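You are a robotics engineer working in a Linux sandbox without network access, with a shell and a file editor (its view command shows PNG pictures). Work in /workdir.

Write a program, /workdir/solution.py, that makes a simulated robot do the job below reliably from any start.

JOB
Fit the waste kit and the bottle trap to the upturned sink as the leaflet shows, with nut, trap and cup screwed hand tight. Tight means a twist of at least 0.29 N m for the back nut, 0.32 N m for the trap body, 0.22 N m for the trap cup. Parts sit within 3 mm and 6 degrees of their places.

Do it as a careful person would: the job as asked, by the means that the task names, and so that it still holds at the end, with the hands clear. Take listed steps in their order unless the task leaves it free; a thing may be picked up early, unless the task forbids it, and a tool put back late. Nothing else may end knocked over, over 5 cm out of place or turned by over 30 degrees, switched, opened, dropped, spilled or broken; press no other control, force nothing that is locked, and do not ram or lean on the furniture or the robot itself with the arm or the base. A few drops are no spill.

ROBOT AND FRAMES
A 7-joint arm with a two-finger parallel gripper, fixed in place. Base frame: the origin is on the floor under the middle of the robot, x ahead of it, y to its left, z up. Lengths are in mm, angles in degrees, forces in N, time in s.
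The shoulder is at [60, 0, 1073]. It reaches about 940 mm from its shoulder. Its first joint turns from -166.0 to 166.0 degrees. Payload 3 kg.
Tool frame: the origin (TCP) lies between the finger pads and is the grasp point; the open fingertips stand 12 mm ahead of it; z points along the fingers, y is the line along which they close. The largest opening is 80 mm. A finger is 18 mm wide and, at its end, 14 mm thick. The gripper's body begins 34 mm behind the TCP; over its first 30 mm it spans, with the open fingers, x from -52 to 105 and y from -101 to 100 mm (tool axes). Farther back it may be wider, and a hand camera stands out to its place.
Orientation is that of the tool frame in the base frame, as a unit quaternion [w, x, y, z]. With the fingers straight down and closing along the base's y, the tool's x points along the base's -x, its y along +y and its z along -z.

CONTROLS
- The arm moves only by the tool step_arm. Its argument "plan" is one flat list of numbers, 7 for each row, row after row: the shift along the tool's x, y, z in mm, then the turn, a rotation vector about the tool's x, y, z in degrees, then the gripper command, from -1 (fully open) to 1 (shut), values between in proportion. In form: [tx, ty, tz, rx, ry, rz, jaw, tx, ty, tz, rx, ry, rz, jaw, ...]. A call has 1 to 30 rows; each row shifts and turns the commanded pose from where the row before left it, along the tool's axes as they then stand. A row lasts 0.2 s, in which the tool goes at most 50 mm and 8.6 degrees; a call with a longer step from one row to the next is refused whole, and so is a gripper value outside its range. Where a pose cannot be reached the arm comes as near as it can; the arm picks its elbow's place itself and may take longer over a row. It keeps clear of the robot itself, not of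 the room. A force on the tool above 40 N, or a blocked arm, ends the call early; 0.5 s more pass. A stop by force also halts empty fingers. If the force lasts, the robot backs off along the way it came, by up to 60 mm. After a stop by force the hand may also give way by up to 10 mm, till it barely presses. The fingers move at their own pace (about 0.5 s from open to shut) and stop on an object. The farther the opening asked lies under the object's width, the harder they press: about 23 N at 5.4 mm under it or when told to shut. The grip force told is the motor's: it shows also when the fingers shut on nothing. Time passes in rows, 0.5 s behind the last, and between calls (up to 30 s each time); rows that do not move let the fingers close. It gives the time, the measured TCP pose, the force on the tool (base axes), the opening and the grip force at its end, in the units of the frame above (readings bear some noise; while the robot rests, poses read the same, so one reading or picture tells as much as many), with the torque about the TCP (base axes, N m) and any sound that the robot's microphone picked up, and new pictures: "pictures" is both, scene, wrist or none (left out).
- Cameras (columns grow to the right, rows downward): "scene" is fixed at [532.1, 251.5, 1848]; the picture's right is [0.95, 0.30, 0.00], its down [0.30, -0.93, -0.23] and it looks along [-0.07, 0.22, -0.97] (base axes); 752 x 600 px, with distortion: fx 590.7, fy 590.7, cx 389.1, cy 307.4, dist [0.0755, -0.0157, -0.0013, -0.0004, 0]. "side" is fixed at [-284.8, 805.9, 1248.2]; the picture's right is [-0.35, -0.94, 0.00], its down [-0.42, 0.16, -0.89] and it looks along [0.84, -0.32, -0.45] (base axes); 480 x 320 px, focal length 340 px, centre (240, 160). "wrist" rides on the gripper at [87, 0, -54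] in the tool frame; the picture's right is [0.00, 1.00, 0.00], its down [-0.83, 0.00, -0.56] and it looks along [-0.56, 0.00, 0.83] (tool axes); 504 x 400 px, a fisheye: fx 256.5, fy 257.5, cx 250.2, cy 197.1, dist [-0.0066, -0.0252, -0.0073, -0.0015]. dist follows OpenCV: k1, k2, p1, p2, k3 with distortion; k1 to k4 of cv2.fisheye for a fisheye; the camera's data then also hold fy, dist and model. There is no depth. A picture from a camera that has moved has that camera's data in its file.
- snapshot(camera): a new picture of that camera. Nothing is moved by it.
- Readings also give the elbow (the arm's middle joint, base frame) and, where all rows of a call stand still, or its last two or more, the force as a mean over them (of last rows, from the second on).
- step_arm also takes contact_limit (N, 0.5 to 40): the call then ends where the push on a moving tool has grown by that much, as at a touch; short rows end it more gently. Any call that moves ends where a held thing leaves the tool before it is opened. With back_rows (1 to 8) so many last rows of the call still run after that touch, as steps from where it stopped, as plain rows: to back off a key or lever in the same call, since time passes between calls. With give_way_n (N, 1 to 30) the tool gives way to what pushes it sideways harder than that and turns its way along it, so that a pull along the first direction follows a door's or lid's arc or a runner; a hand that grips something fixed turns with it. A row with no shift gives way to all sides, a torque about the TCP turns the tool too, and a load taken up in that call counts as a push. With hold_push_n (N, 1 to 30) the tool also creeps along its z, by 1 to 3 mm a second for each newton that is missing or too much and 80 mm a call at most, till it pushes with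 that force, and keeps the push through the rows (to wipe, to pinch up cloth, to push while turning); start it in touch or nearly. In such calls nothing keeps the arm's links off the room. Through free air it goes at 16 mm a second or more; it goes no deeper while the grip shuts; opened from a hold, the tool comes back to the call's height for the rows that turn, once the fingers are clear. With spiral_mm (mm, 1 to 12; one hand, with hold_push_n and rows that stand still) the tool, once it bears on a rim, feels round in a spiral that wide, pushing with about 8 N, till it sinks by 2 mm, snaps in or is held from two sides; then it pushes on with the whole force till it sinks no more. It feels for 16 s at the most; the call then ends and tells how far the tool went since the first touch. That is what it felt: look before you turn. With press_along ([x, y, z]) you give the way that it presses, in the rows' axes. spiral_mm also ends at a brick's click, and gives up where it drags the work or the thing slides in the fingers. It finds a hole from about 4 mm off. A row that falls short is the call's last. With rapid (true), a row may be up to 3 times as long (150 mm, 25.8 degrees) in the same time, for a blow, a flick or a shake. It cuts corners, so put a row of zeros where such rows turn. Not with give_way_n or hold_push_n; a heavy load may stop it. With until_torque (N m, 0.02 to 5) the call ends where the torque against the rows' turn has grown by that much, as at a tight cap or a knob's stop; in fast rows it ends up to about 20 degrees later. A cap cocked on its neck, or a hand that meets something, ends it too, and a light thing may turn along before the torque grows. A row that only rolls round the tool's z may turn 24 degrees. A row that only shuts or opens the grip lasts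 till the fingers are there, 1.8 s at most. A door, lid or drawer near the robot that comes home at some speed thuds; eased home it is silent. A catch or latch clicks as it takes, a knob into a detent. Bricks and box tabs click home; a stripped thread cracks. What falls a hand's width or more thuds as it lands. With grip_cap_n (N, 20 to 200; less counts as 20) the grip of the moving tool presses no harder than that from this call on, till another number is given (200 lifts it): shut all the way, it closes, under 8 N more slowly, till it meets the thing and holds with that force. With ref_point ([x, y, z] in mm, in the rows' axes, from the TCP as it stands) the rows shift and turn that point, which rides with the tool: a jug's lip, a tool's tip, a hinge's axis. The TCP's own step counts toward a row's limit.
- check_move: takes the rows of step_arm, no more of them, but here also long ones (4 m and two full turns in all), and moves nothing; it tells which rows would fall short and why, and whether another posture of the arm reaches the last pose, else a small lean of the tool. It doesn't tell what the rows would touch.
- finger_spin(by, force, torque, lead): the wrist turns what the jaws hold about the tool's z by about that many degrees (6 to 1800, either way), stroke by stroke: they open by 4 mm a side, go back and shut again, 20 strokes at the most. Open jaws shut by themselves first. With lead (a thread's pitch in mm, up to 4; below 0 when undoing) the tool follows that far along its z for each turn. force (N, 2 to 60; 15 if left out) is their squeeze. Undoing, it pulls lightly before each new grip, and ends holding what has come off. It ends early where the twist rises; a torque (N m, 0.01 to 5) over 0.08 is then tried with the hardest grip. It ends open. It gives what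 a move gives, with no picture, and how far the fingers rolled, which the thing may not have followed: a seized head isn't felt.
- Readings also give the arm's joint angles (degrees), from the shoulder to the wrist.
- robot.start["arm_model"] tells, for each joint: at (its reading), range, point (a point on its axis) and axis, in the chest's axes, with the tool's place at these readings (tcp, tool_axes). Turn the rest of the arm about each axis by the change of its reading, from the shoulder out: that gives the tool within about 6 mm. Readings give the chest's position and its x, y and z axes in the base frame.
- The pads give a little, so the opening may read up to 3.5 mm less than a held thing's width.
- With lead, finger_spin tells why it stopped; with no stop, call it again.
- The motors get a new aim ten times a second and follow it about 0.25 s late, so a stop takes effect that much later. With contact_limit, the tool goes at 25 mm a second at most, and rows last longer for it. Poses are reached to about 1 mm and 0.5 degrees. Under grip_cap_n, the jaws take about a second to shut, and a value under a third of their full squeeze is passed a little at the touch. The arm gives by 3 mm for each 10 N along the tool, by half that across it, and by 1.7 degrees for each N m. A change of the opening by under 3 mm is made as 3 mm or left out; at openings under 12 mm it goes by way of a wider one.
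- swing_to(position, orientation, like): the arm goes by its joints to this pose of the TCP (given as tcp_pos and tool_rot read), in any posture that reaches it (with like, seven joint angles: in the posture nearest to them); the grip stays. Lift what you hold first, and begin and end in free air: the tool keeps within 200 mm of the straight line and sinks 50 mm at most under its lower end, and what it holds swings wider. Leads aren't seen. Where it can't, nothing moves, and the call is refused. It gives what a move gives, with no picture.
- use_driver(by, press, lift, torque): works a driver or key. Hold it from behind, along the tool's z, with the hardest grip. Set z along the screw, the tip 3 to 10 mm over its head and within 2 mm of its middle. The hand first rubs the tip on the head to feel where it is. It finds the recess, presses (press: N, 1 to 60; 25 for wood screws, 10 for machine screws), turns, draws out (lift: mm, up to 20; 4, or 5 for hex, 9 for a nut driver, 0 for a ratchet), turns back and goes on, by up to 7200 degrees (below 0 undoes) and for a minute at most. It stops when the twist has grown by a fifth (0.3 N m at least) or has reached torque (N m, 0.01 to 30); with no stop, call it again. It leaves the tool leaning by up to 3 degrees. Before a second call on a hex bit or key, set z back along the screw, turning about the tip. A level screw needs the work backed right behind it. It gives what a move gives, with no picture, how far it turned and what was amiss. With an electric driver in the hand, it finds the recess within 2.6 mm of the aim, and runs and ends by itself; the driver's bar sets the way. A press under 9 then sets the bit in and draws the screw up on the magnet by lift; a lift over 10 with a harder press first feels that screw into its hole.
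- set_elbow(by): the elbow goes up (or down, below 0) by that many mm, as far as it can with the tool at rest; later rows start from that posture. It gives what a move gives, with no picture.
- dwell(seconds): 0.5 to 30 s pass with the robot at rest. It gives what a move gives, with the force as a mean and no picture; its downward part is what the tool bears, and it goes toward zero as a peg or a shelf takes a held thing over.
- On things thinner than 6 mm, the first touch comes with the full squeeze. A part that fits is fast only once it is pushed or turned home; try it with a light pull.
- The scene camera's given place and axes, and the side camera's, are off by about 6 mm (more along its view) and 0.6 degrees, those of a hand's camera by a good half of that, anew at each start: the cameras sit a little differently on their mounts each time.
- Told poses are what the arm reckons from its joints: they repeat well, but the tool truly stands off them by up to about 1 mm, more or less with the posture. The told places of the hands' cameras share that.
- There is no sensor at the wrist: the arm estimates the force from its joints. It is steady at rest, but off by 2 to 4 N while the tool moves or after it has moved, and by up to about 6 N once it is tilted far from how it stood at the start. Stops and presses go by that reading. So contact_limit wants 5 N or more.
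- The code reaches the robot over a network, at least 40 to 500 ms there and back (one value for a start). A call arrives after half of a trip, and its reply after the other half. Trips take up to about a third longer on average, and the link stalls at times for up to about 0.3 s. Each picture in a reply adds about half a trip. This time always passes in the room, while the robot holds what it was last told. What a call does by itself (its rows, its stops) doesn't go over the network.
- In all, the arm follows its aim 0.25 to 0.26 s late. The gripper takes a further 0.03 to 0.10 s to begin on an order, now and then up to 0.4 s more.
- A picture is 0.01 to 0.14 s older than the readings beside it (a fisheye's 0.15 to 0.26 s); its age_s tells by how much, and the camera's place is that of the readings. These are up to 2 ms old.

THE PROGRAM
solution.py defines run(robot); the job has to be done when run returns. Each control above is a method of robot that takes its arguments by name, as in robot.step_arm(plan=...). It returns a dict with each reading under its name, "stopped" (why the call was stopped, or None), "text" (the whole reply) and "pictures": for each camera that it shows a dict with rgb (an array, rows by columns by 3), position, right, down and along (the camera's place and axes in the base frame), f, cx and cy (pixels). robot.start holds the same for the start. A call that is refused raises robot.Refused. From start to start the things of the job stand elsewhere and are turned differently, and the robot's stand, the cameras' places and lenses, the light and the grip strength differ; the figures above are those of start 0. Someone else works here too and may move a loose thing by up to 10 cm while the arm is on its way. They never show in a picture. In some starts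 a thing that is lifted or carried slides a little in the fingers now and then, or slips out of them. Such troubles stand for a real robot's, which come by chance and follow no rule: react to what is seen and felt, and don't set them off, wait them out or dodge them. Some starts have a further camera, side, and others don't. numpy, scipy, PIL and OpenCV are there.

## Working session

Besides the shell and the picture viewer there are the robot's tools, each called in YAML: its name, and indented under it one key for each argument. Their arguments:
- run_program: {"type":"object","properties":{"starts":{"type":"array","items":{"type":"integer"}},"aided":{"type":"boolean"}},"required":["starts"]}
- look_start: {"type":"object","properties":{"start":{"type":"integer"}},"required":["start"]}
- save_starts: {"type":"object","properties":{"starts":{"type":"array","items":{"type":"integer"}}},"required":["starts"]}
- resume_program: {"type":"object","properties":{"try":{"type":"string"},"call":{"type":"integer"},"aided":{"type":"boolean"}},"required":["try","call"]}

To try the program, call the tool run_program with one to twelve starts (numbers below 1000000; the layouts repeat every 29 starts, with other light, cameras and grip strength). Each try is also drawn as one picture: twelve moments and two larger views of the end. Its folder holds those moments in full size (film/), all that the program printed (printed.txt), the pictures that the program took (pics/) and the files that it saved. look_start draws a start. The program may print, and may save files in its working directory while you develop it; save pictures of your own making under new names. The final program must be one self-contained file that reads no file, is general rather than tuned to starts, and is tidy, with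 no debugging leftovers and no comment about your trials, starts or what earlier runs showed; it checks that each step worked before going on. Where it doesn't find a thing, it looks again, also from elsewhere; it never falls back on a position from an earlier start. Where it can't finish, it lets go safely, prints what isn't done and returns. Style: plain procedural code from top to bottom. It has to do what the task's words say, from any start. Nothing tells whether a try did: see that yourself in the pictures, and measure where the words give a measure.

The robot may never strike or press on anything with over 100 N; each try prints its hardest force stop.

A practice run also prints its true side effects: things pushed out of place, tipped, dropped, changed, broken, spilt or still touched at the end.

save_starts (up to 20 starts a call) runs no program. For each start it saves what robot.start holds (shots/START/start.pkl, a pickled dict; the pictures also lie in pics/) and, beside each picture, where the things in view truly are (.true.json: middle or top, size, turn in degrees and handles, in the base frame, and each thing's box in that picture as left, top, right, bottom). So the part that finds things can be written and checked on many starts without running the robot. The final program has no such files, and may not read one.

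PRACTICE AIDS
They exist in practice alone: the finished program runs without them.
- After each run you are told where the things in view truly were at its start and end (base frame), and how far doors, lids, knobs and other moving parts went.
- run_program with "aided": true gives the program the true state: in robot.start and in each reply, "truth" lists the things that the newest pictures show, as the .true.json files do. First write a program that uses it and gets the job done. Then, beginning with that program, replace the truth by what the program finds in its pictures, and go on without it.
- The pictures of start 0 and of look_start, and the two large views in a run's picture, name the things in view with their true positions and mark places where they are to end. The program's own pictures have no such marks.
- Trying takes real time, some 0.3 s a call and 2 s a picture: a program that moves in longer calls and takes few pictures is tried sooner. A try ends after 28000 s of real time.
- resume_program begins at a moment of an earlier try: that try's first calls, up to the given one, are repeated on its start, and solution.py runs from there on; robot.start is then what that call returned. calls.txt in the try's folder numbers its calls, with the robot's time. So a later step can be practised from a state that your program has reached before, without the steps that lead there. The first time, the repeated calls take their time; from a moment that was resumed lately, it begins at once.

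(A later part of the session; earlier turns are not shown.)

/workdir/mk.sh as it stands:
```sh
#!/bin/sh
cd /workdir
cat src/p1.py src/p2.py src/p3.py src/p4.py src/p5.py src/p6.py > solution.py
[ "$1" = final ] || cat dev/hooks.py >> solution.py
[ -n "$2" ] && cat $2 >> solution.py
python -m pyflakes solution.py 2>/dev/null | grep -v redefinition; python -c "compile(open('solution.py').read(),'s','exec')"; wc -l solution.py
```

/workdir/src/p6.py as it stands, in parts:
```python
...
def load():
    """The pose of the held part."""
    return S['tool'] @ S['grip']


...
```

```bash
cd /workdir && ./mk.sh final && wc -l solution.py && awk 'length>120' solution.py | head && grep -n -i -E "truth|debug|trial|hook|inject|open\(|imwrite|pickle|aided" solution.py | head -20; python3 -c "import ast;ast.parse(open('solution.py').read());print('ok')"; diff tmp/final_056.py solution.py
```

```text
1506 solution.py
1506 solution.py
ok
1184c1184
< HEADINGS = {COLLAR: (-4.5, 4.5), BODY: (-4, 7.5)}
---
> HEADINGS = {COLLAR: (-4.5, 4.5), BODY: (-3.7, 7.5)}
1259c1259,1263
<         if entered(name, on_sink(load())) or not lift_off():
---
>         askew = False
>         if name == BODY:  # its thread stops at the heading at which it takes, so it must not have turned in the fingers
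>             check_grip()
>             askew = abs(heading(on_sink(load()))) > 2.5
>         if (entered(name, on_sink(load())) and not askew) or not lift_off():
1299,1300c1303,1304
<     S['stops'][name] += 1
<     S['stops'][name] += spin(name, 35, THREAD[name][2])
---
>     firmer = THREAD[name][2] + 0.05 * S['stops'][name]
>     S['stops'][name] += 1 + spin(name, 35, firmer)
1303,1305c1307,1309
< def tight(name):
<     """A screwed part counts as tight once it has stood two twists."""
<     return name not in THREAD or S['stops'][name] > 1
---
> def tight(name, T):
>     """A screwed part at T counts as tight once it has stood two twists; a body short of its heading needs three."""
>     return name not in THREAD or S['stops'][name] >= (3 if name == BODY and heading(T) > 4 else 2)
1437c1441
<     elif not tight(name) and entered(name, T) and lean(T) < 5:
---
>     elif not tight(name, T) and entered(name, T) and lean(T) < 5:
1462c1466
<             if seated(name, T) and tight(name):
---
>             if seated(name, T) and tight(name, T):
```

run_program:
  starts: [301,302,303,304,305,306,307,308,309,310,311,312]

```text
start 301: the program ran to its end; ended at 1191 s after 419 calls; force stops 0; side effects: none; picture: runs/060_start301/film.png
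truly, at the start (base frame, mm): rubber seal middle [148.0, 658.0, 762.0], turned -45.0 degrees; overflow collar middle [62.0, 829.0, 762.0], turned -35.0 degrees; slip washer middle [219.0, 728.0, 762.0], turned -45.0 degrees; dip tube middle [676.0, 211.0, 789.0], turned 134.0 degrees; cup seal middle [509.0, 297.0, 762.0], turned -45.0 degrees; back nut middle [3.0, 711.0, 759.0], turned -23.0 degrees; trap body middle [695.0, 444.0, 775.0], turned 116.0 degrees; trap cup middle [590.0, 354.0, 777.0], turned -160.0 degrees; upturned sink middle [391.0, 542.0, 835.0], turned -45.0 degrees; sink kit board middle [367.0, 523.0, 750.0], turned -45.0 degrees
truly, at the end (base frame, mm): rubber seal middle [386.0, 544.0, 861.0], turned 10.0 degrees; overflow collar middle [399.0, 529.0, 873.0], turned -45.0 degrees; slip washer middle [386.0, 544.0, 885.0], turned -166.0 degrees; dip tube middle [386.0, 543.0, 975.0], turned -166.0 degrees; cup seal middle [385.0, 543.0, 980.0], turned 6.0 degrees; back nut middle [386.0, 543.0, 894.0], turned -30.0 degrees; trap body middle [397.0, 532.0, 947.0], turned -42.0 degrees; trap cup middle [386.0, 543.0, 1007.0], turned 172.0 degrees
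back nut: the back nut is no longer where it was

start 302: the program ran to its end; ended at 1439 s after 487 calls; force stops 0; side effects: none; picture: runs/060_start302/film.png
truly, at the start (base frame, mm): rubber seal middle [148.0, 516.0, 762.0], turned -45.0 degrees; overflow collar middle [199.0, 721.0, 762.0], turned -158.0 degrees; slip washer middle [219.0, 587.0, 762.0], turned -45.0 degrees; dip tube middle [748.0, 143.0, 789.0], turned -17.0 degrees; cup seal middle [509.0, 156.0, 762.0], turned -45.0 degrees; back nut middle [314.0, 670.0, 757.0], turned 164.0 degrees; trap body middle [719.0, 280.0, 775.0], turned 116.0 degrees; trap cup middle [641.0, 98.0, 777.0], turned 150.0 degrees; upturned sink middle [391.0, 401.0, 835.0], turned -45.0 degrees; sink kit board middle [368.0, 382.0, 750.0], turned -45.0 degrees
truly, at the end (base frame, mm): rubber seal middle [386.0, 399.0, 861.0], turned -169.0 degrees; overflow collar middle [399.0, 386.0, 873.0], turned -45.0 degrees; slip washer middle [388.0, 400.0, 885.0], turned -162.0 degrees; dip tube middle [386.0, 399.0, 974.0], turned 103.0 degrees; cup seal middle [386.0, 399.0, 980.0], turned 46.0 degrees; back nut middle [387.0, 399.0, 894.0], turned 30.0 degrees; trap body middle [398.0, 388.0, 946.0], turned -45.0 degrees; trap cup middle [387.0, 399.0, 1007.0], turned -131.0 degrees
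trap cup: stopped in row 28: the held thing left the tool; the commanded pose is now the measured one

start 303: the program ran to its end; ended at 1031 s after 351 calls; force stops 0; side effects: none; picture: runs/060_start303/film.png
truly, at the start (base frame, mm): rubber seal middle [255.0, 622.0, 762.0], turned -45.0 degrees; overflow collar middle [231.0, 747.0, 762.0], turned 162.0 degrees; slip washer middle [325.0, 693.0, 762.0], turned -45.0 degrees; dip tube middle [856.0, 275.0, 789.0], turned 170.0 degrees; cup seal middle [615.0, 262.0, 762.0], turned -45.0 degrees; back nut middle [163.0, 600.0, 759.0], turned -127.0 degrees; trap body middle [742.0, 408.0, 779.0], turned 65.0 degrees; trap cup middle [767.0, 169.0, 777.0], turned 57.0 degrees
truly, at the end (base frame, mm): rubber seal middle [495.0, 508.0, 861.0], turned 22.0 degrees; overflow collar middle [509.0, 495.0, 873.0], turned -45.0 degrees; dip tube middle [496.0, 509.0, 974.0], turned 106.0 degrees; cup seal middle [496.0, 509.0, 980.0], turned 10.0 degrees; back nut middle [496.0, 509.0, 894.0], turned -165.0 degrees; trap body middle [507.0, 497.0, 946.0], turned -46.0 degrees; trap cup middle [496.0, 509.0, 1007.0], turned 114.0 degrees

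start 304: the program ran to its end; ended at 1148 s after 384 calls; force stops 0; side effects: none; picture: runs/060_start304/film.png
truly, at the start (base frame, mm): rubber seal middle [219.0, 587.0, 762.0], turned -45.0 degrees; overflow collar middle [195.0, 738.0, 762.0], turned 126.0 degrees; slip washer middle [290.0, 658.0, 762.0], turned -45.0 degrees; dip tube middle [822.0, 260.0, 789.0], turned -112.0 degrees; cup seal middle [580.0, 226.0, 762.0], turned -45.0 degrees; back nut middle [69.0, 714.0, 757.0], turned 37.0 degrees; trap body middle [776.0, 160.0, 775.0], turned 159.0 degrees; trap cup middle [609.0, 88.0, 777.0], turned -61.0 degrees; upturned sink middle [462.0, 471.0, 835.0], turned -45.0 degrees; sink kit board middle [438.0, 453.0, 750.0], turned -45.0 degrees
truly, at the end (base frame, mm): rubber seal middle [458.0, 472.0, 861.0], turned 11.0 degrees; overflow collar middle [470.0, 460.0, 873.0], turned -46.0 degrees; slip washer middle [458.0, 472.0, 885.0], turned -167.0 degrees; dip tube middle [458.0, 473.0, 974.0], turned 7.0 degrees; cup seal middle [458.0, 472.0, 980.0], turned 12.0 degrees; back nut middle [458.0, 472.0, 894.0], turned -5.0 degrees; trap body middle [469.0, 461.0, 946.0], turned -46.0 degrees; trap cup middle [458.0, 472.0, 1007.0], turned 1.0 degrees

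start 305: the program ran to its end; ended at 1091 s after 352 calls; force stops 0; side effects: none; picture: runs/060_start305/film.png
truly, at the start (base frame, mm): rubber seal middle [290.0, 516.0, 762.0], turned -45.0 degrees; overflow collar middle [286.0, 699.0, 762.0], turned 51.0 degrees; slip washer middle [361.0, 587.0, 762.0], turned -45.0 degrees; dip tube middle [855.0, 148.0, 789.0], turned 120.0 degrees; cup seal middle [651.0, 156.0, 762.0], turned -45.0 degrees; back nut middle [127.0, 608.0, 759.0], turned 36.0 degrees; trap body middle [760.0, 233.0, 780.0], turned 30.0 degrees; trap cup middle [748.0, 58.0, 777.0], turned -29.0 degrees
truly, at the end (base frame, mm): rubber seal middle [529.0, 401.0, 861.0], turned 17.0 degrees; overflow collar middle [542.0, 388.0, 873.0], turned -45.0 degrees; slip washer middle [530.0, 402.0, 885.0], turned 21.0 degrees; dip tube middle [529.0, 401.0, 974.0], turned 90.0 degrees; cup seal middle [529.0, 401.0, 980.0], turned -15.0 degrees; back nut middle [529.0, 401.0, 894.0], turned -91.0 degrees; trap body middle [540.0, 390.0, 946.0], turned -45.0 degrees; trap cup middle [529.0, 401.0, 1007.0], turned 95.0 degrees

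start 306: the program ran to its end; ended at 1040 s after 334 calls; force stops 0; side effects: none; picture: runs/060_start306/film.png
truly, at the start (base frame, mm): rubber seal middle [184.0, 622.0, 762.0], turned -45.0 degrees; overflow collar middle [31.0, 641.0, 762.0], turned -71.0 degrees; slip washer middle [254.0, 693.0, 762.0], turned -45.0 degrees; dip tube middle [378.0, 305.0, 789.0], turned 53.0 degrees; cup seal middle [544.0, 262.0, 762.0], turned -45.0 degrees; back nut middle [249.0, 422.0, 759.0], turned -117.0 degrees; trap body middle [784.0, 201.0, 772.0], turned -18.0 degrees; trap cup middle [632.0, 317.0, 777.0], turned 77.0 degrees
truly, at the end (base frame, mm): rubber seal middle [425.0, 508.0, 861.0], turned 14.0 degrees; overflow collar middle [437.0, 497.0, 873.0], turned -46.0 degrees; slip washer middle [424.0, 509.0, 885.0], turned -162.0 degrees; dip tube middle [425.0, 510.0, 974.0], turned 112.0 degrees; cup seal middle [425.0, 510.0, 980.0], turned 14.0 degrees; back nut middle [425.0, 509.0, 894.0], turned -69.0 degrees; trap body middle [436.0, 498.0, 946.0], turned -46.0 degrees; trap cup middle [425.0, 509.0, 1007.0], turned 47.0 degrees

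start 307: the program ran to its end; ended at 1134 s after 351 calls; force stops 0; side effects: none; picture: runs/060_start307/film.png
truly, at the start (base frame, mm): rubber seal middle [255.0, 552.0, 762.0], turned -45.0 degrees; overflow collar middle [192.0, 765.0, 761.0], turned 111.0 degrees; slip washer middle [325.0, 622.0, 762.0], turned -45.0 degrees; dip tube middle [660.0, 129.0, 789.0], turned 99.0 degrees; cup seal middle [615.0, 191.0, 762.0], turned -45.0 degrees; back nut middle [229.0, 461.0, 759.0], turned 151.0 degrees; trap body middle [711.0, 37.0, 776.0], turned -24.0 degrees; trap cup middle [436.0, 255.0, 777.0], turned -170.0 degrees
truly, at the end (base frame, mm): rubber seal middle [495.0, 438.0, 861.0], turned -163.0 degrees; overflow collar middle [508.0, 426.0, 873.0], turned -45.0 degrees; slip washer middle [496.0, 437.0, 885.0], turned -162.0 degrees; dip tube middle [495.0, 437.0, 974.0], turned -142.0 degrees; cup seal middle [496.0, 438.0, 980.0], turned 14.0 degrees; back nut middle [495.0, 438.0, 894.0], turned -94.0 degrees; trap body middle [506.0, 427.0, 946.0], turned -45.0 degrees; trap cup middle [495.0, 438.0, 1007.0], turned -109.0 degrees

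start 308: the program ran to its end; ended at 1024 s after 329 calls; force stops 0; side effects: none; picture: runs/060_start308/film.png
truly, at the start (base frame, mm): rubber seal middle [290.0, 446.0, 762.0], turned -45.0 degrees; overflow collar middle [288.0, 589.0, 762.0], turned -135.0 degrees; slip washer middle [360.0, 516.0, 762.0], turned -45.0 degrees; dip tube middle [713.0, 123.0, 789.0], turned -72.0 degrees; cup seal middle [651.0, 85.0, 762.0], turned -45.0 degrees; back nut middle [137.0, 574.0, 756.0], turned 67.0 degrees; trap body middle [784.0, 202.0, 780.0], turned -168.0 degrees; trap cup middle [750.0, -44.0, 777.0], turned -119.0 degrees; upturned sink middle [533.0, 330.0, 835.0], turned -45.0 degrees; sink kit board middle [509.0, 311.0, 750.0], turned -45.0 degrees
truly, at the end (base frame, mm): rubber seal middle [529.0, 332.0, 861.0], turned 18.0 degrees; overflow collar middle [543.0, 320.0, 873.0], turned -45.0 degrees; slip washer middle [530.0, 333.0, 885.0], turned 18.0 degrees; dip tube middle [530.0, 333.0, 974.0], turned -132.0 degrees; cup seal middle [529.0, 332.0, 980.0], turned 171.0 degrees; back nut middle [530.0, 332.0, 894.0], turned -25.0 degrees; trap body middle [541.0, 321.0, 946.0], turned -45.0 degrees; trap cup middle [530.0, 332.0, 1007.0], turned -85.0 degrees

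start 309: the program ran to its end; ended at 1033 s after 333 calls; force stops 0; side effects: none; picture: runs/060_start309/film.png
truly, at the start (base frame, mm): rubber seal middle [219.0, 658.0, 762.0], turned -45.0 degrees; overflow collar middle [144.0, 806.0, 762.0], turned -44.0 degrees; slip washer middle [290.0, 728.0, 762.0], turned -45.0 degrees; dip tube middle [791.0, 316.0, 789.0], turned -127.0 degrees; cup seal middle [580.0, 297.0, 762.0], turned -45.0 degrees; back nut middle [259.0, 489.0, 759.0], turned -157.0 degrees; trap body middle [675.0, 382.0, 780.0], turned 57.0 degrees; trap cup middle [713.0, 156.0, 774.0], turned 23.0 degrees; upturned sink middle [462.0, 542.0, 835.0], turned -45.0 degrees; sink kit board middle [438.0, 523.0, 750.0], turned -45.0 degrees
truly, at the end (base frame, mm): rubber seal middle [459.0, 544.0, 861.0], turned 14.0 degrees; overflow collar middle [472.0, 529.0, 873.0], turned -45.0 degrees; slip washer middle [459.0, 543.0, 885.0], turned -168.0 degrees; dip tube middle [459.0, 543.0, 974.0], turned -69.0 degrees; cup seal middle [459.0, 543.0, 980.0], turned 12.0 degrees; back nut middle [459.0, 543.0, 894.0], turned -106.0 degrees; trap body middle [470.0, 532.0, 946.0], turned -46.0 degrees; trap cup middle [459.0, 543.0, 1007.0], turned 85.0 degrees

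start 310: the program ran to its end; ended at 950 s after 323 calls; force stops 0; side effects: none; picture: runs/060_start310/film.png
truly, at the start (base frame, mm): rubber seal middle [254.0, 622.0, 762.0], turned -45.0 degrees; overflow collar middle [198.0, 804.0, 762.0], turned -44.0 degrees; slip washer middle [325.0, 693.0, 762.0], turned -45.0 degrees; dip tube middle [677.0, 148.0, 789.0], turned -96.0 degrees; cup seal middle [615.0, 262.0, 762.0], turned -45.0 degrees; back nut middle [146.0, 682.0, 759.0], turned -127.0 degrees; trap body middle [505.0, 247.0, 779.0], turned 105.0 degrees; trap cup middle [770.0, 166.0, 777.0], turned 135.0 degrees
truly, at the end (base frame, mm): rubber seal middle [493.0, 507.0, 861.0], turned 11.0 degrees; overflow collar middle [505.0, 495.0, 873.0], turned -46.0 degrees; slip washer middle [493.0, 506.0, 885.0], turned -163.0 degrees; dip tube middle [493.0, 507.0, 974.0], turned 24.0 degrees; cup seal middle [493.0, 506.0, 980.0], turned 16.0 degrees; back nut middle [493.0, 507.0, 894.0], turned -167.0 degrees; trap body middle [504.0, 495.0, 946.0], turned -45.0 degrees; trap cup middle [493.0, 507.0, 1007.0], turned -108.0 degrees

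start 311: the program ran to its end; ended at 1123 s after 367 calls; force stops 0; side effects: none; picture: runs/060_start311/film.png
truly, at the start (base frame, mm): rubber seal middle [78.0, 587.0, 762.0], turned -45.0 degrees; overflow collar middle [58.0, 822.0, 762.0], turned -6.0 degrees; slip washer middle [148.0, 658.0, 762.0], turned -45.0 degrees; dip tube middle [513.0, 204.0, 789.0], turned -158.0 degrees; cup seal middle [438.0, 226.0, 762.0], turned -45.0 degrees; back nut middle [-69.0, 688.0, 759.0], turned -174.0 degrees; trap body middle [663.0, 308.0, 779.0], turned -51.0 degrees; trap cup middle [465.0, 90.0, 777.0], turned 35.0 degrees; upturned sink middle [321.0, 471.0, 835.0], turned -45.0 degrees; sink kit board middle [297.0, 453.0, 750.0], turned -45.0 degrees
truly, at the end (base frame, mm): rubber seal middle [317.0, 473.0, 861.0], turned -138.0 degrees; overflow collar middle [329.0, 459.0, 873.0], turned -45.0 degrees; slip washer middle [316.0, 471.0, 885.0], turned 42.0 degrees; dip tube middle [316.0, 472.0, 974.0], turned -100.0 degrees; cup seal middle [317.0, 472.0, 980.0], turned 14.0 degrees; back nut middle [317.0, 472.0, 894.0], turned 29.0 degrees; trap body middle [328.0, 461.0, 946.0], turned -46.0 degrees; trap cup middle [317.0, 472.0, 1007.0], turned -27.0 degrees

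start 312: the program ran to its end; ended at 1290 s after 446 calls; force stops 0; side effects: none; picture: runs/060_start312/film.png
truly, at the start (base frame, mm): rubber seal middle [325.0, 622.0, 762.0], turned -45.0 degrees; overflow collar middle [273.0, 697.0, 762.0], turned 41.0 degrees; slip washer middle [396.0, 693.0, 762.0], turned -45.0 degrees; dip tube middle [844.0, 73.0, 757.0], turned -138.0 degrees; cup seal middle [686.0, 262.0, 762.0], turned -45.0 degrees; back nut middle [380.0, 447.0, 759.0], turned 180.0 degrees; trap body middle [569.0, 258.0, 779.0], turned -19.0 degrees; trap cup middle [671.0, 153.0, 777.0], turned 154.0 degrees
truly, at the end (base frame, mm): rubber seal middle [565.0, 509.0, 861.0], turned -169.0 degrees; overflow collar middle [578.0, 495.0, 873.0], turned -46.0 degrees; dip tube middle [565.0, 509.0, 974.0], turned 80.0 degrees; cup seal middle [565.0, 509.0, 980.0], turned 42.0 degrees; back nut middle [565.0, 509.0, 894.0], turned -127.0 degrees; trap body middle [576.0, 497.0, 946.0], turned -46.0 degrees; trap cup middle [565.0, 509.0, 1007.0], turned -87.0 degrees
dip tube: stopped in row 7: the held thing left the tool; the commanded pose is now the measured one
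```

```bash
cd /workdir && for s in 301 302 303 304 305 306 307 308 309 310 311 312; do echo "== $s"; cat runs/060_start$s/printed.txt | tail -8; done; ls runs/060_start312 runs/060_start312/film; cmp solution.py <(cat solution.py) && md5sum solution.py
```

```text
== 301
back nut: the back nut is no longer where it was
== 302
trap cup: stopped in row 28: the held thing left the tool; the commanded pose is now the measured one
== 303
== 304
== 305
== 306
== 307
== 308
== 309
== 310
== 311
== 312
dip tube: stopped in row 7: the held thing left the tool; the commanded pose is now the measured one
runs/060_start312:
calls.txt
film
film.png
pics
printed.txt
solution.py

runs/060_start312/film:
00_0s.png
01_46s.png
02_80s.png
03_144s.png
04_188s.png
05_280s.png
06_353s.png
07_535s.png
08_690s.png
09_950s.png
10_1117s.png
11_1290s.png
5ffaf8e82adca08a902a8d99c4ad289a  solution.py
```

View /workdir/runs/060_start312/film.png

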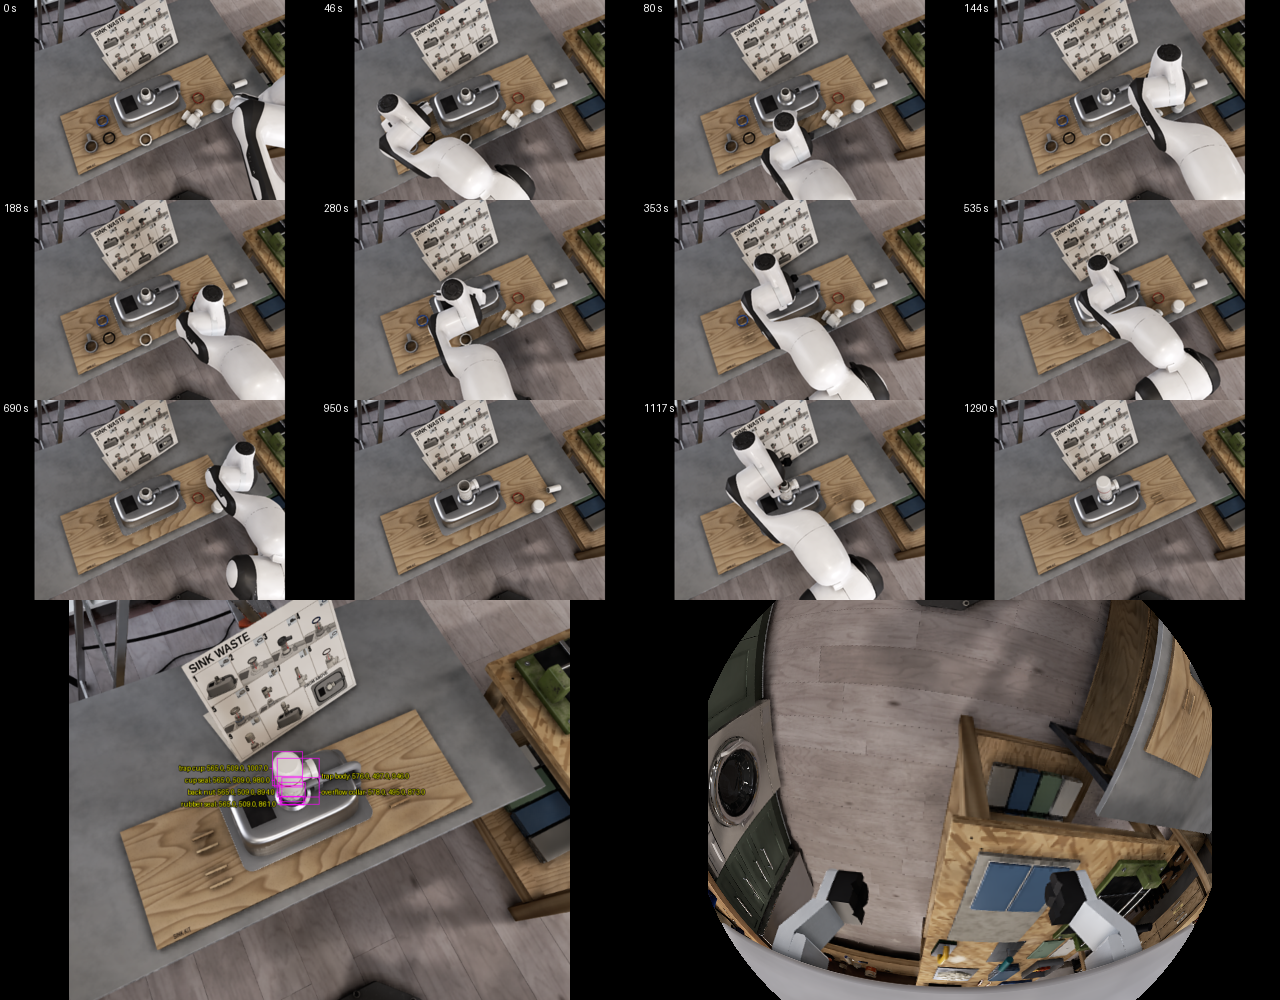

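View /workdir/runs/060_start302/film.png

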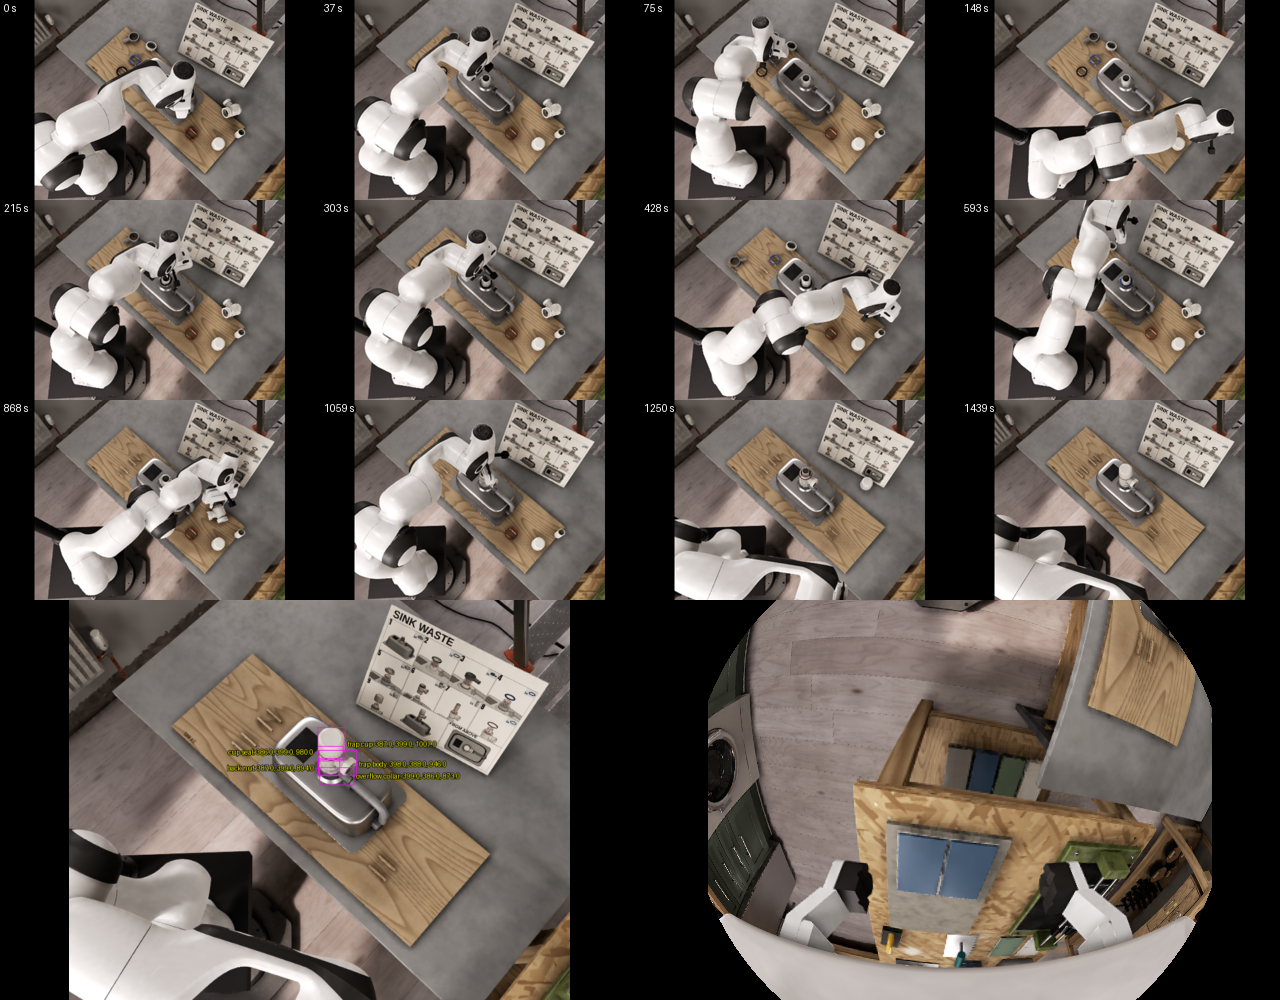

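View /workdir/runs/060_start303/film.png

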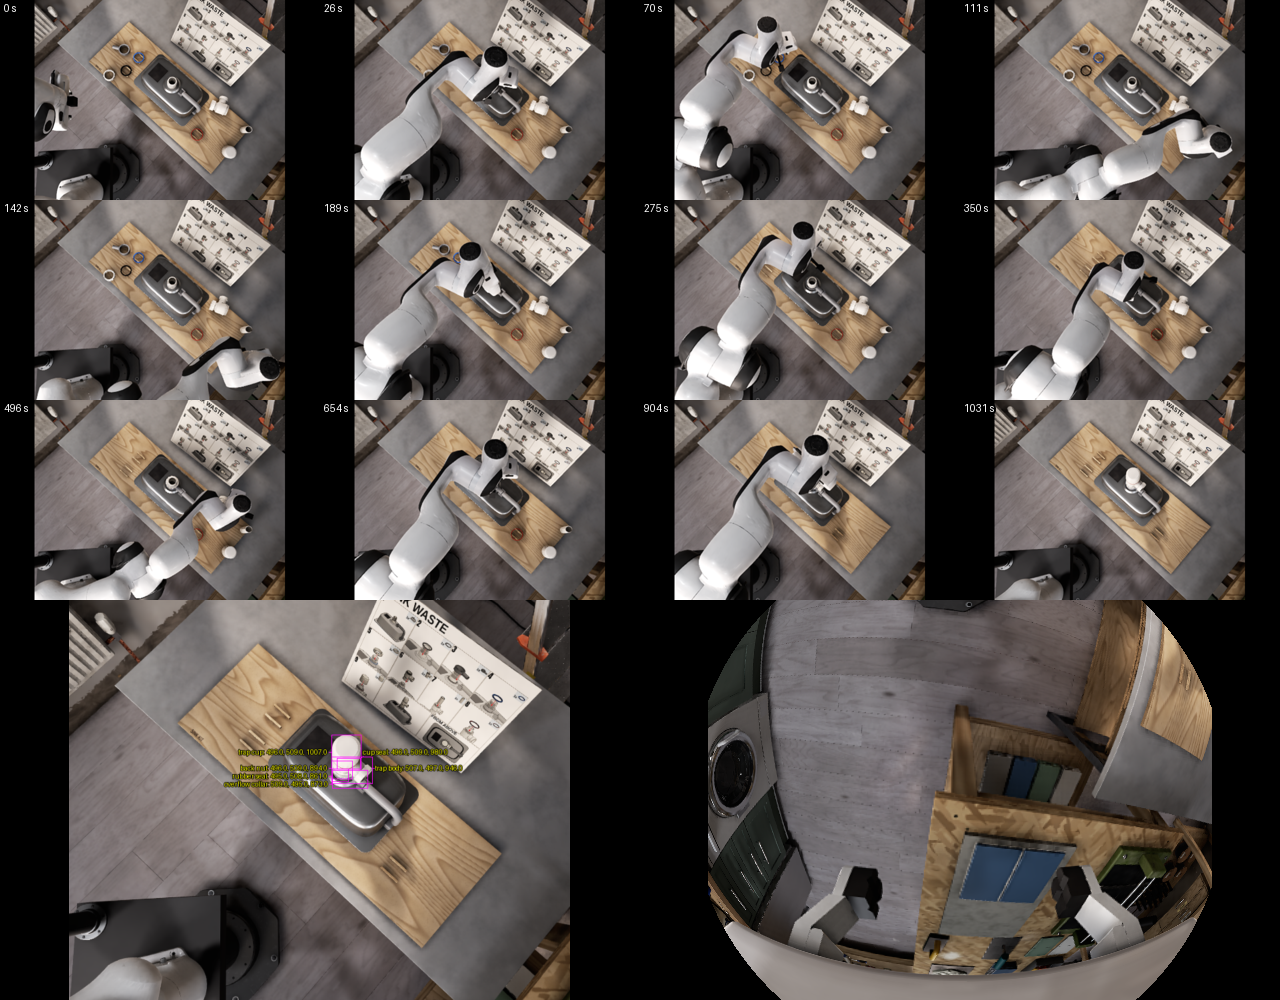

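```bash
cd /workdir && head -5 runs/060_start303/calls.txt | cut -c1-250; grep -n "finger_spin" runs/060_start303/calls.txt | cut -c1-400; ls runs/060_start303/pics | wc -l; ls runs/060_start303/pics | tail -40 | tr '\n' ' '; sed -n 1270,1312p solution.py; grep -n "^THREAD" -A3 solution.py
```

```text
1 7.1 s step_arm
2 8.4 s step_arm
3 9.2 s step_arm
4 18.6 s step_arm
5 19.9 s step_arm
150:150 345.4 s finger_spin
153:153 401.5 s finger_spin
156:156 445.1 s finger_spin
159:159 461.5 s finger_spin
215:215 598.5 s finger_spin
218:218 654.4 s finger_spin
221:221 675.3 s finger_spin
222:222 688.1 s finger_spin
332:332 903.1 s finger_spin
335:335 959.5 s finger_spin
338:338 989.1 s finger_spin
339:339 1000.9 s finger_spin
186
306_wrist.json 306_wrist.png 308_wrist.json 308_wrist.png 310_wrist.json 310_wrist.png 321_wrist.json 321_wrist.png 323_wrist.json 323_wrist.png 327_wrist.json 327_wrist.png 332_wrist.json 332_wrist.png 337_wrist.json 337_wrist.png 339_wrist.json 339_wrist.png 341_wrist.json 341_wrist.png 349_wrist.json 349_wrist.png 352_wrist.json 352_wrist.png 356_wrist.json 356_wrist.png 360_wrist.json 360_wrist.png 365_wrist.json 365_wrist.png 368_wrist.json 368_wrist.png 370_wrist.json 370_wrist.png 389_wrist.json 389_wrist.png 392_wrist.json 392_wrist.png 396_wrist.json 396_wrist.png     """The tool's pose on the stack's axis, straight down, so high over the sink's top, with its x at that heading."""
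    return shift(*S['sink'][:2, 3], SINK_TOP + height) @ turn('z', way) @ DOWN


def grip_height(name, middle):
    """How high over the sink's top the TCP holds a part on the stack that has its middle at that height."""
    return max(middle + GRIPS[name][0][2] + 12, stack_top(name) - 30)


def wind_back(name, by):
    """Rolls the open hand back if the arm's last joint has no room for a stroke: else the elbow would swing out."""
    way, roll = np.sign(by), S['reply']['joint angles'][6] - S['range'][:, 6].mean()
    if way * roll + min(abs(by), 145) > 140:
        jaws(WIDTH[name] + 14)
        if step([(0, 0, 0, 0, 0, (-75 * way - roll) / 14)] * 14)['stopped']:
            raise RuntimeError(S['reply']['stopped'])


def spin(name, by, torque):
    """Turns the part between the fingers. Tells whether it stopped at that twist or, undoing, whether it came off."""
    wind_back(name, by)
    note(S['robot'].finger_spin(by=by, force=20, torque=torque, lead=np.sign(by) * THREAD[name][0]))
    why = S['reply']['stopped'] or ''
    S['jaw'] = 1 - min(S['opening'], 80) / 40
    if why and by > 0 and 'torque asked' not in why:
        raise RuntimeError(why)
    return ('torque asked' if by > 0 else 'come off') in why


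def screw(name):
    """Screws home the part between the fingers. The last turn is short, as slipping fingers would drag the sink."""
    if not any(spin(name, by, THREAD[name][1]) for by in (60, 800, 800, 800)):
        raise RuntimeError(f'the {name} does not take on its thread')
    firmer = THREAD[name][2] + 0.05 * S['stops'][name]
    S['stops'][name] += 1 + spin(name, 35, firmer)


def tight(name, T):
    """A screwed part at T counts as tight once it has stood two twists; a body short of its heading needs three."""
    return name not in THREAD or S['stops'][name] >= (3 if name == BODY and heading(T) > 4 else 2)


def rise(name):
1188:THREAD = {NUT: (2.3, 0.35, 0.45), BODY: (2.3, 0.38, 0.54), CUP: (2.7, 0.3, 0.38)}
1189-# How good a ring's fit on the stack must be. A shadow can look like the black seal.
1190-SURE = {SEAL: 0.54, WASHER: 0.3, CUP_SEAL: 0.3}
1191-
```

```bash
cd /workdir && python3 - <<'E'
import glob,cv2,numpy as np,re
rows=[]
for s in (303,312):
    calls=[l.split() for l in open(f'runs/060_start{s}/calls.txt')]
    sp=[int(c[0]) for c in calls if c[-1]=='finger_spin']
    print(s,sp)
    fs=sorted(glob.glob(f'runs/060_start{s}/pics/*_wrist.png'))
    import json
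    ts=[]
    for f in fs:
        j=json.load(open(f[:-4]+'.json'))
        ts.append((f,j.get('t')))
    print(list(j.keys()))
    t0=float([c for c in calls if c[-1]=='finger_spin'][0][1])
    print(t0,[ (f[-13:-10],t) for f,t in ts][:60])
E
```

```text
303 [150, 153, 156, 159, 215, 218, 221, 222, 332, 335, 338, 339]
['position', 'right', 'down', 'along', 'f', 'cx', 'cy', 'fy', 'dist', 'model', 'age_s']
345.4 [('000', None), ('009', None), ('012', None), ('014', None), ('017', None), ('020', None), ('023', None), ('025', None), ('028', None), ('031', None), ('033', None), ('036', None), ('039', None), ('043', None), ('047', None), ('050', None), ('053', None), ('057', None), ('060', None), ('063', None), ('065', None), ('071', None), ('076', None), ('080', None), ('082', None), ('090', None), ('093', None), ('097', None), ('100', None), ('106', None), ('110', None), ('112', None), ('122', None), ('124', None), ('127', None), ('133', None), ('138', None), ('142', None), ('144', None), ('152', None), ('155', None), ('158', None), ('163', None), ('168', None), ('170', None), ('173', None), ('196', None), ('199', None), ('201', None), ('205', None), ('211', None), ('214', None), ('225', None), ('227', None), ('232', None), ('238', None), ('242', None), ('244', None), ('252', None), ('265', None)]
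312 [191, 194, 197, 198, 211, 212, 262, 265, 268, 269, 284, 285, 429, 432, 435, 436]
['position', 'right', 'down', 'along', 'f', 'cx', 'cy', 'fy', 'dist', 'model', 'age_s']
481.1 [('000', None), ('006', None), ('009', None), ('014', None), ('018', None), ('021', None), ('024', None), ('026', None), ('029', None), ('032', None), ('034', None), ('039', None), ('042', None), ('045', None), ('047', None), ('055', None), ('058', None), ('060', None), ('063', None), ('066', None), ('069', None), ('072', None), ('074', None), ('077', None), ('080', None), ('083', None), ('085', None), ('087', None), ('090', None), ('096', None), ('101', None), ('105', None), ('107', None), ('115', None), ('119', None), ('122', None), ('140', None), ('142', None), ('145', None), ('148', None), ('153', None), ('156', None), ('158', None), ('167', None), ('170', None), ('173', None), ('178', None), ('183', None), ('186', None), ('189', None), ('197', None), ('199', None), ('203', None), ('207', None), ('212', None), ('215', None), ('217', None), ('236', None), ('238', None), ('241', None)]
```

```bash
cd /workdir && python3 - <<'E'
import cv2,numpy as np
rows=[]
for s,ids in ((303,['138','142','144','170','173']),(312,['178','183','186','215','217'])):
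    r=[]
    for i in ids:
        im=cv2.imread(f'runs/060_start{s}/pics/{i}_wrist.png')[60:340,112:392].copy()
        cv2.putText(im,f'{s}/{i}',(5,20),0,0.6,(0,255,255),2)
        r.append(im)
    rows.append(np.hstack(r))
cv2.imwrite('tmp/washer060.png',np.vstack(rows))
E
```

```text
(no output)
```

View /workdir/tmp/washer060.png

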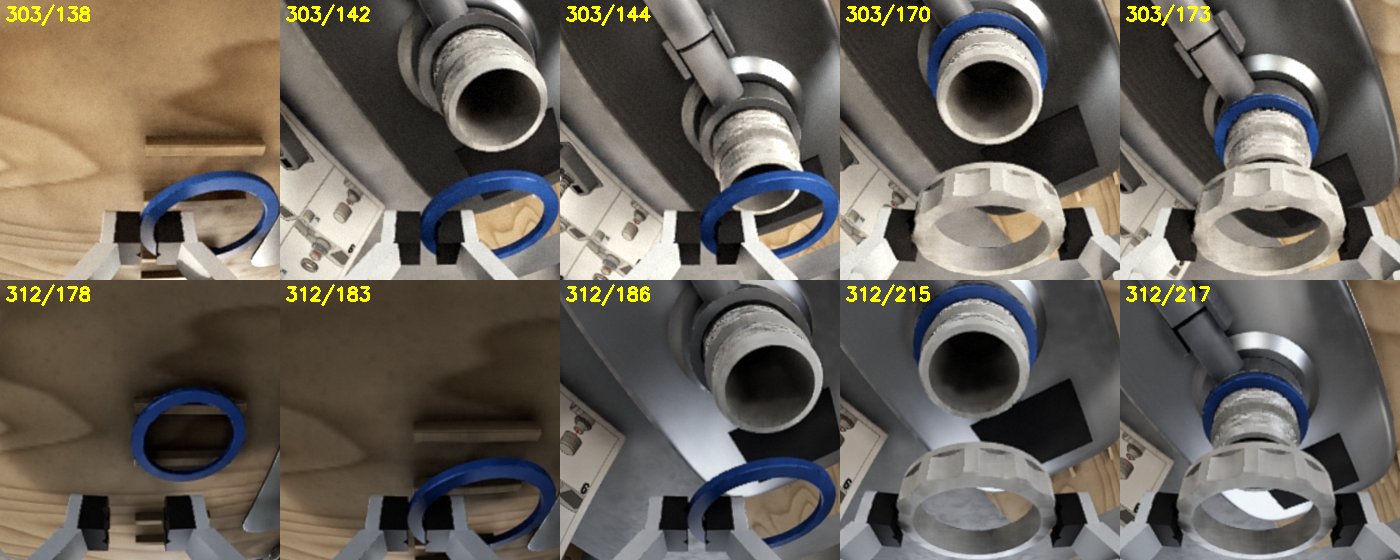

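```bash
cd /workdir && cmp solution.py runs/060_start312/solution.py && echo same_as_tried; grep -n "^import\|^from" solution.py; grep -n -i -E "truth|debug|trial|practice|earlier|layout|open\(|np\.load|imread|imwrite|pickle|TODO" solution.py; grep -n "print(" solution.py; sed -n 1,14p solution.py; sed -n 1448,1506p solution.py
```

```text
same_as_tried
6:import cv2
7:import numpy as np
8:from numpy.linalg import inv, norm
9:from scipy.spatial.transform import Rotation as Rot
1471:            print(f'{name}: {why}')
1505:        print(f'Stopped: {why}. Not fitted:', ', '.join(missing) or 'nothing')
"""Fits the waste kit and the bottle trap to the upturned sink, in the leaflet's order.

Lengths are in mm and angles in degrees. A pose is a 4 x 4 frame in the base frame. The parts are
found by drawing their known outlines onto the edges in the pictures.
"""
import cv2
import numpy as np
from numpy.linalg import inv, norm
from scipy.spatial.transform import Rotation as Rot

S = {}  # what is known of the robot and of the things on the table


# ---------------------------------------------------------------- frames
# ---------------------------------------------------------------- the job

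def install(name):
    """Fits one part. After each try it looks where things are now, and goes on from there."""
    mishap = False
    for attempt in range(12):
        try:
            if mishap:
                recover()
            mishap, T = False, inspect(name) if attempt else None
            if T is None:
                for other in PARTS[PARTS.index(name):]:
                    if attempt or other not in S['at']:
                        locate(other, doubt=other == name and attempt in (4, 8))
                fetch(name)
                set_on(name)
                continue
            S['at'][name] = S['sink'] @ T
            if seated(name, T) and tight(name, T):
                S['fitted'][name] = shift(z=SEAT[name]) @ turn('z', heading(T))
                return
            mend(name, T)
        except (RuntimeError, S['robot'].Refused) as why:
            print(f'{name}: {why}')
            mishap = True
            if S['knocks'] > 2:
                break
    if mishap:
        recover()
    raise RuntimeError(f'the {name} could not be fitted')


def give_up():
    """Sets down whatever is in the fingers where the hand is, and draws the hand up."""
    if S['held']:
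        follow([shift(z=BOARD - S['tool'][2, 3]) @ S['tool']], mm=4, contact_limit=8)
        S['jaw'] = 1 - (WIDTH[S['held']] + 11) / 40
        step([np.zeros(6)])
    draw_back(shift(z=80) @ S['tool'])


def run(robot):
    S.update(robot=robot, jaw=-1, knocks=0, fixtures=[],
             held=None,  # the part in the fingers; 'grip' is its pose in the tool frame
             at={},  # the known poses of the parts
             fitted={},  # the poses of the fitted parts, in the sink's frame
             offered=set(),  # the parts that may be on the stack
             stops=dict.fromkeys(PARTS, 0))  # how often a part has stood its twist
    learn_arm(robot.start)
    note(robot.start)
    try:
        find_sink()
        for name in PARTS:
            install(name)
        park(near_side())
    except Exception as why:
        missing = [name for name in PARTS if name not in S['fitted']]
        print(f'Stopped: {why}. Not fitted:', ', '.join(missing) or 'nothing')
        give_up()
```

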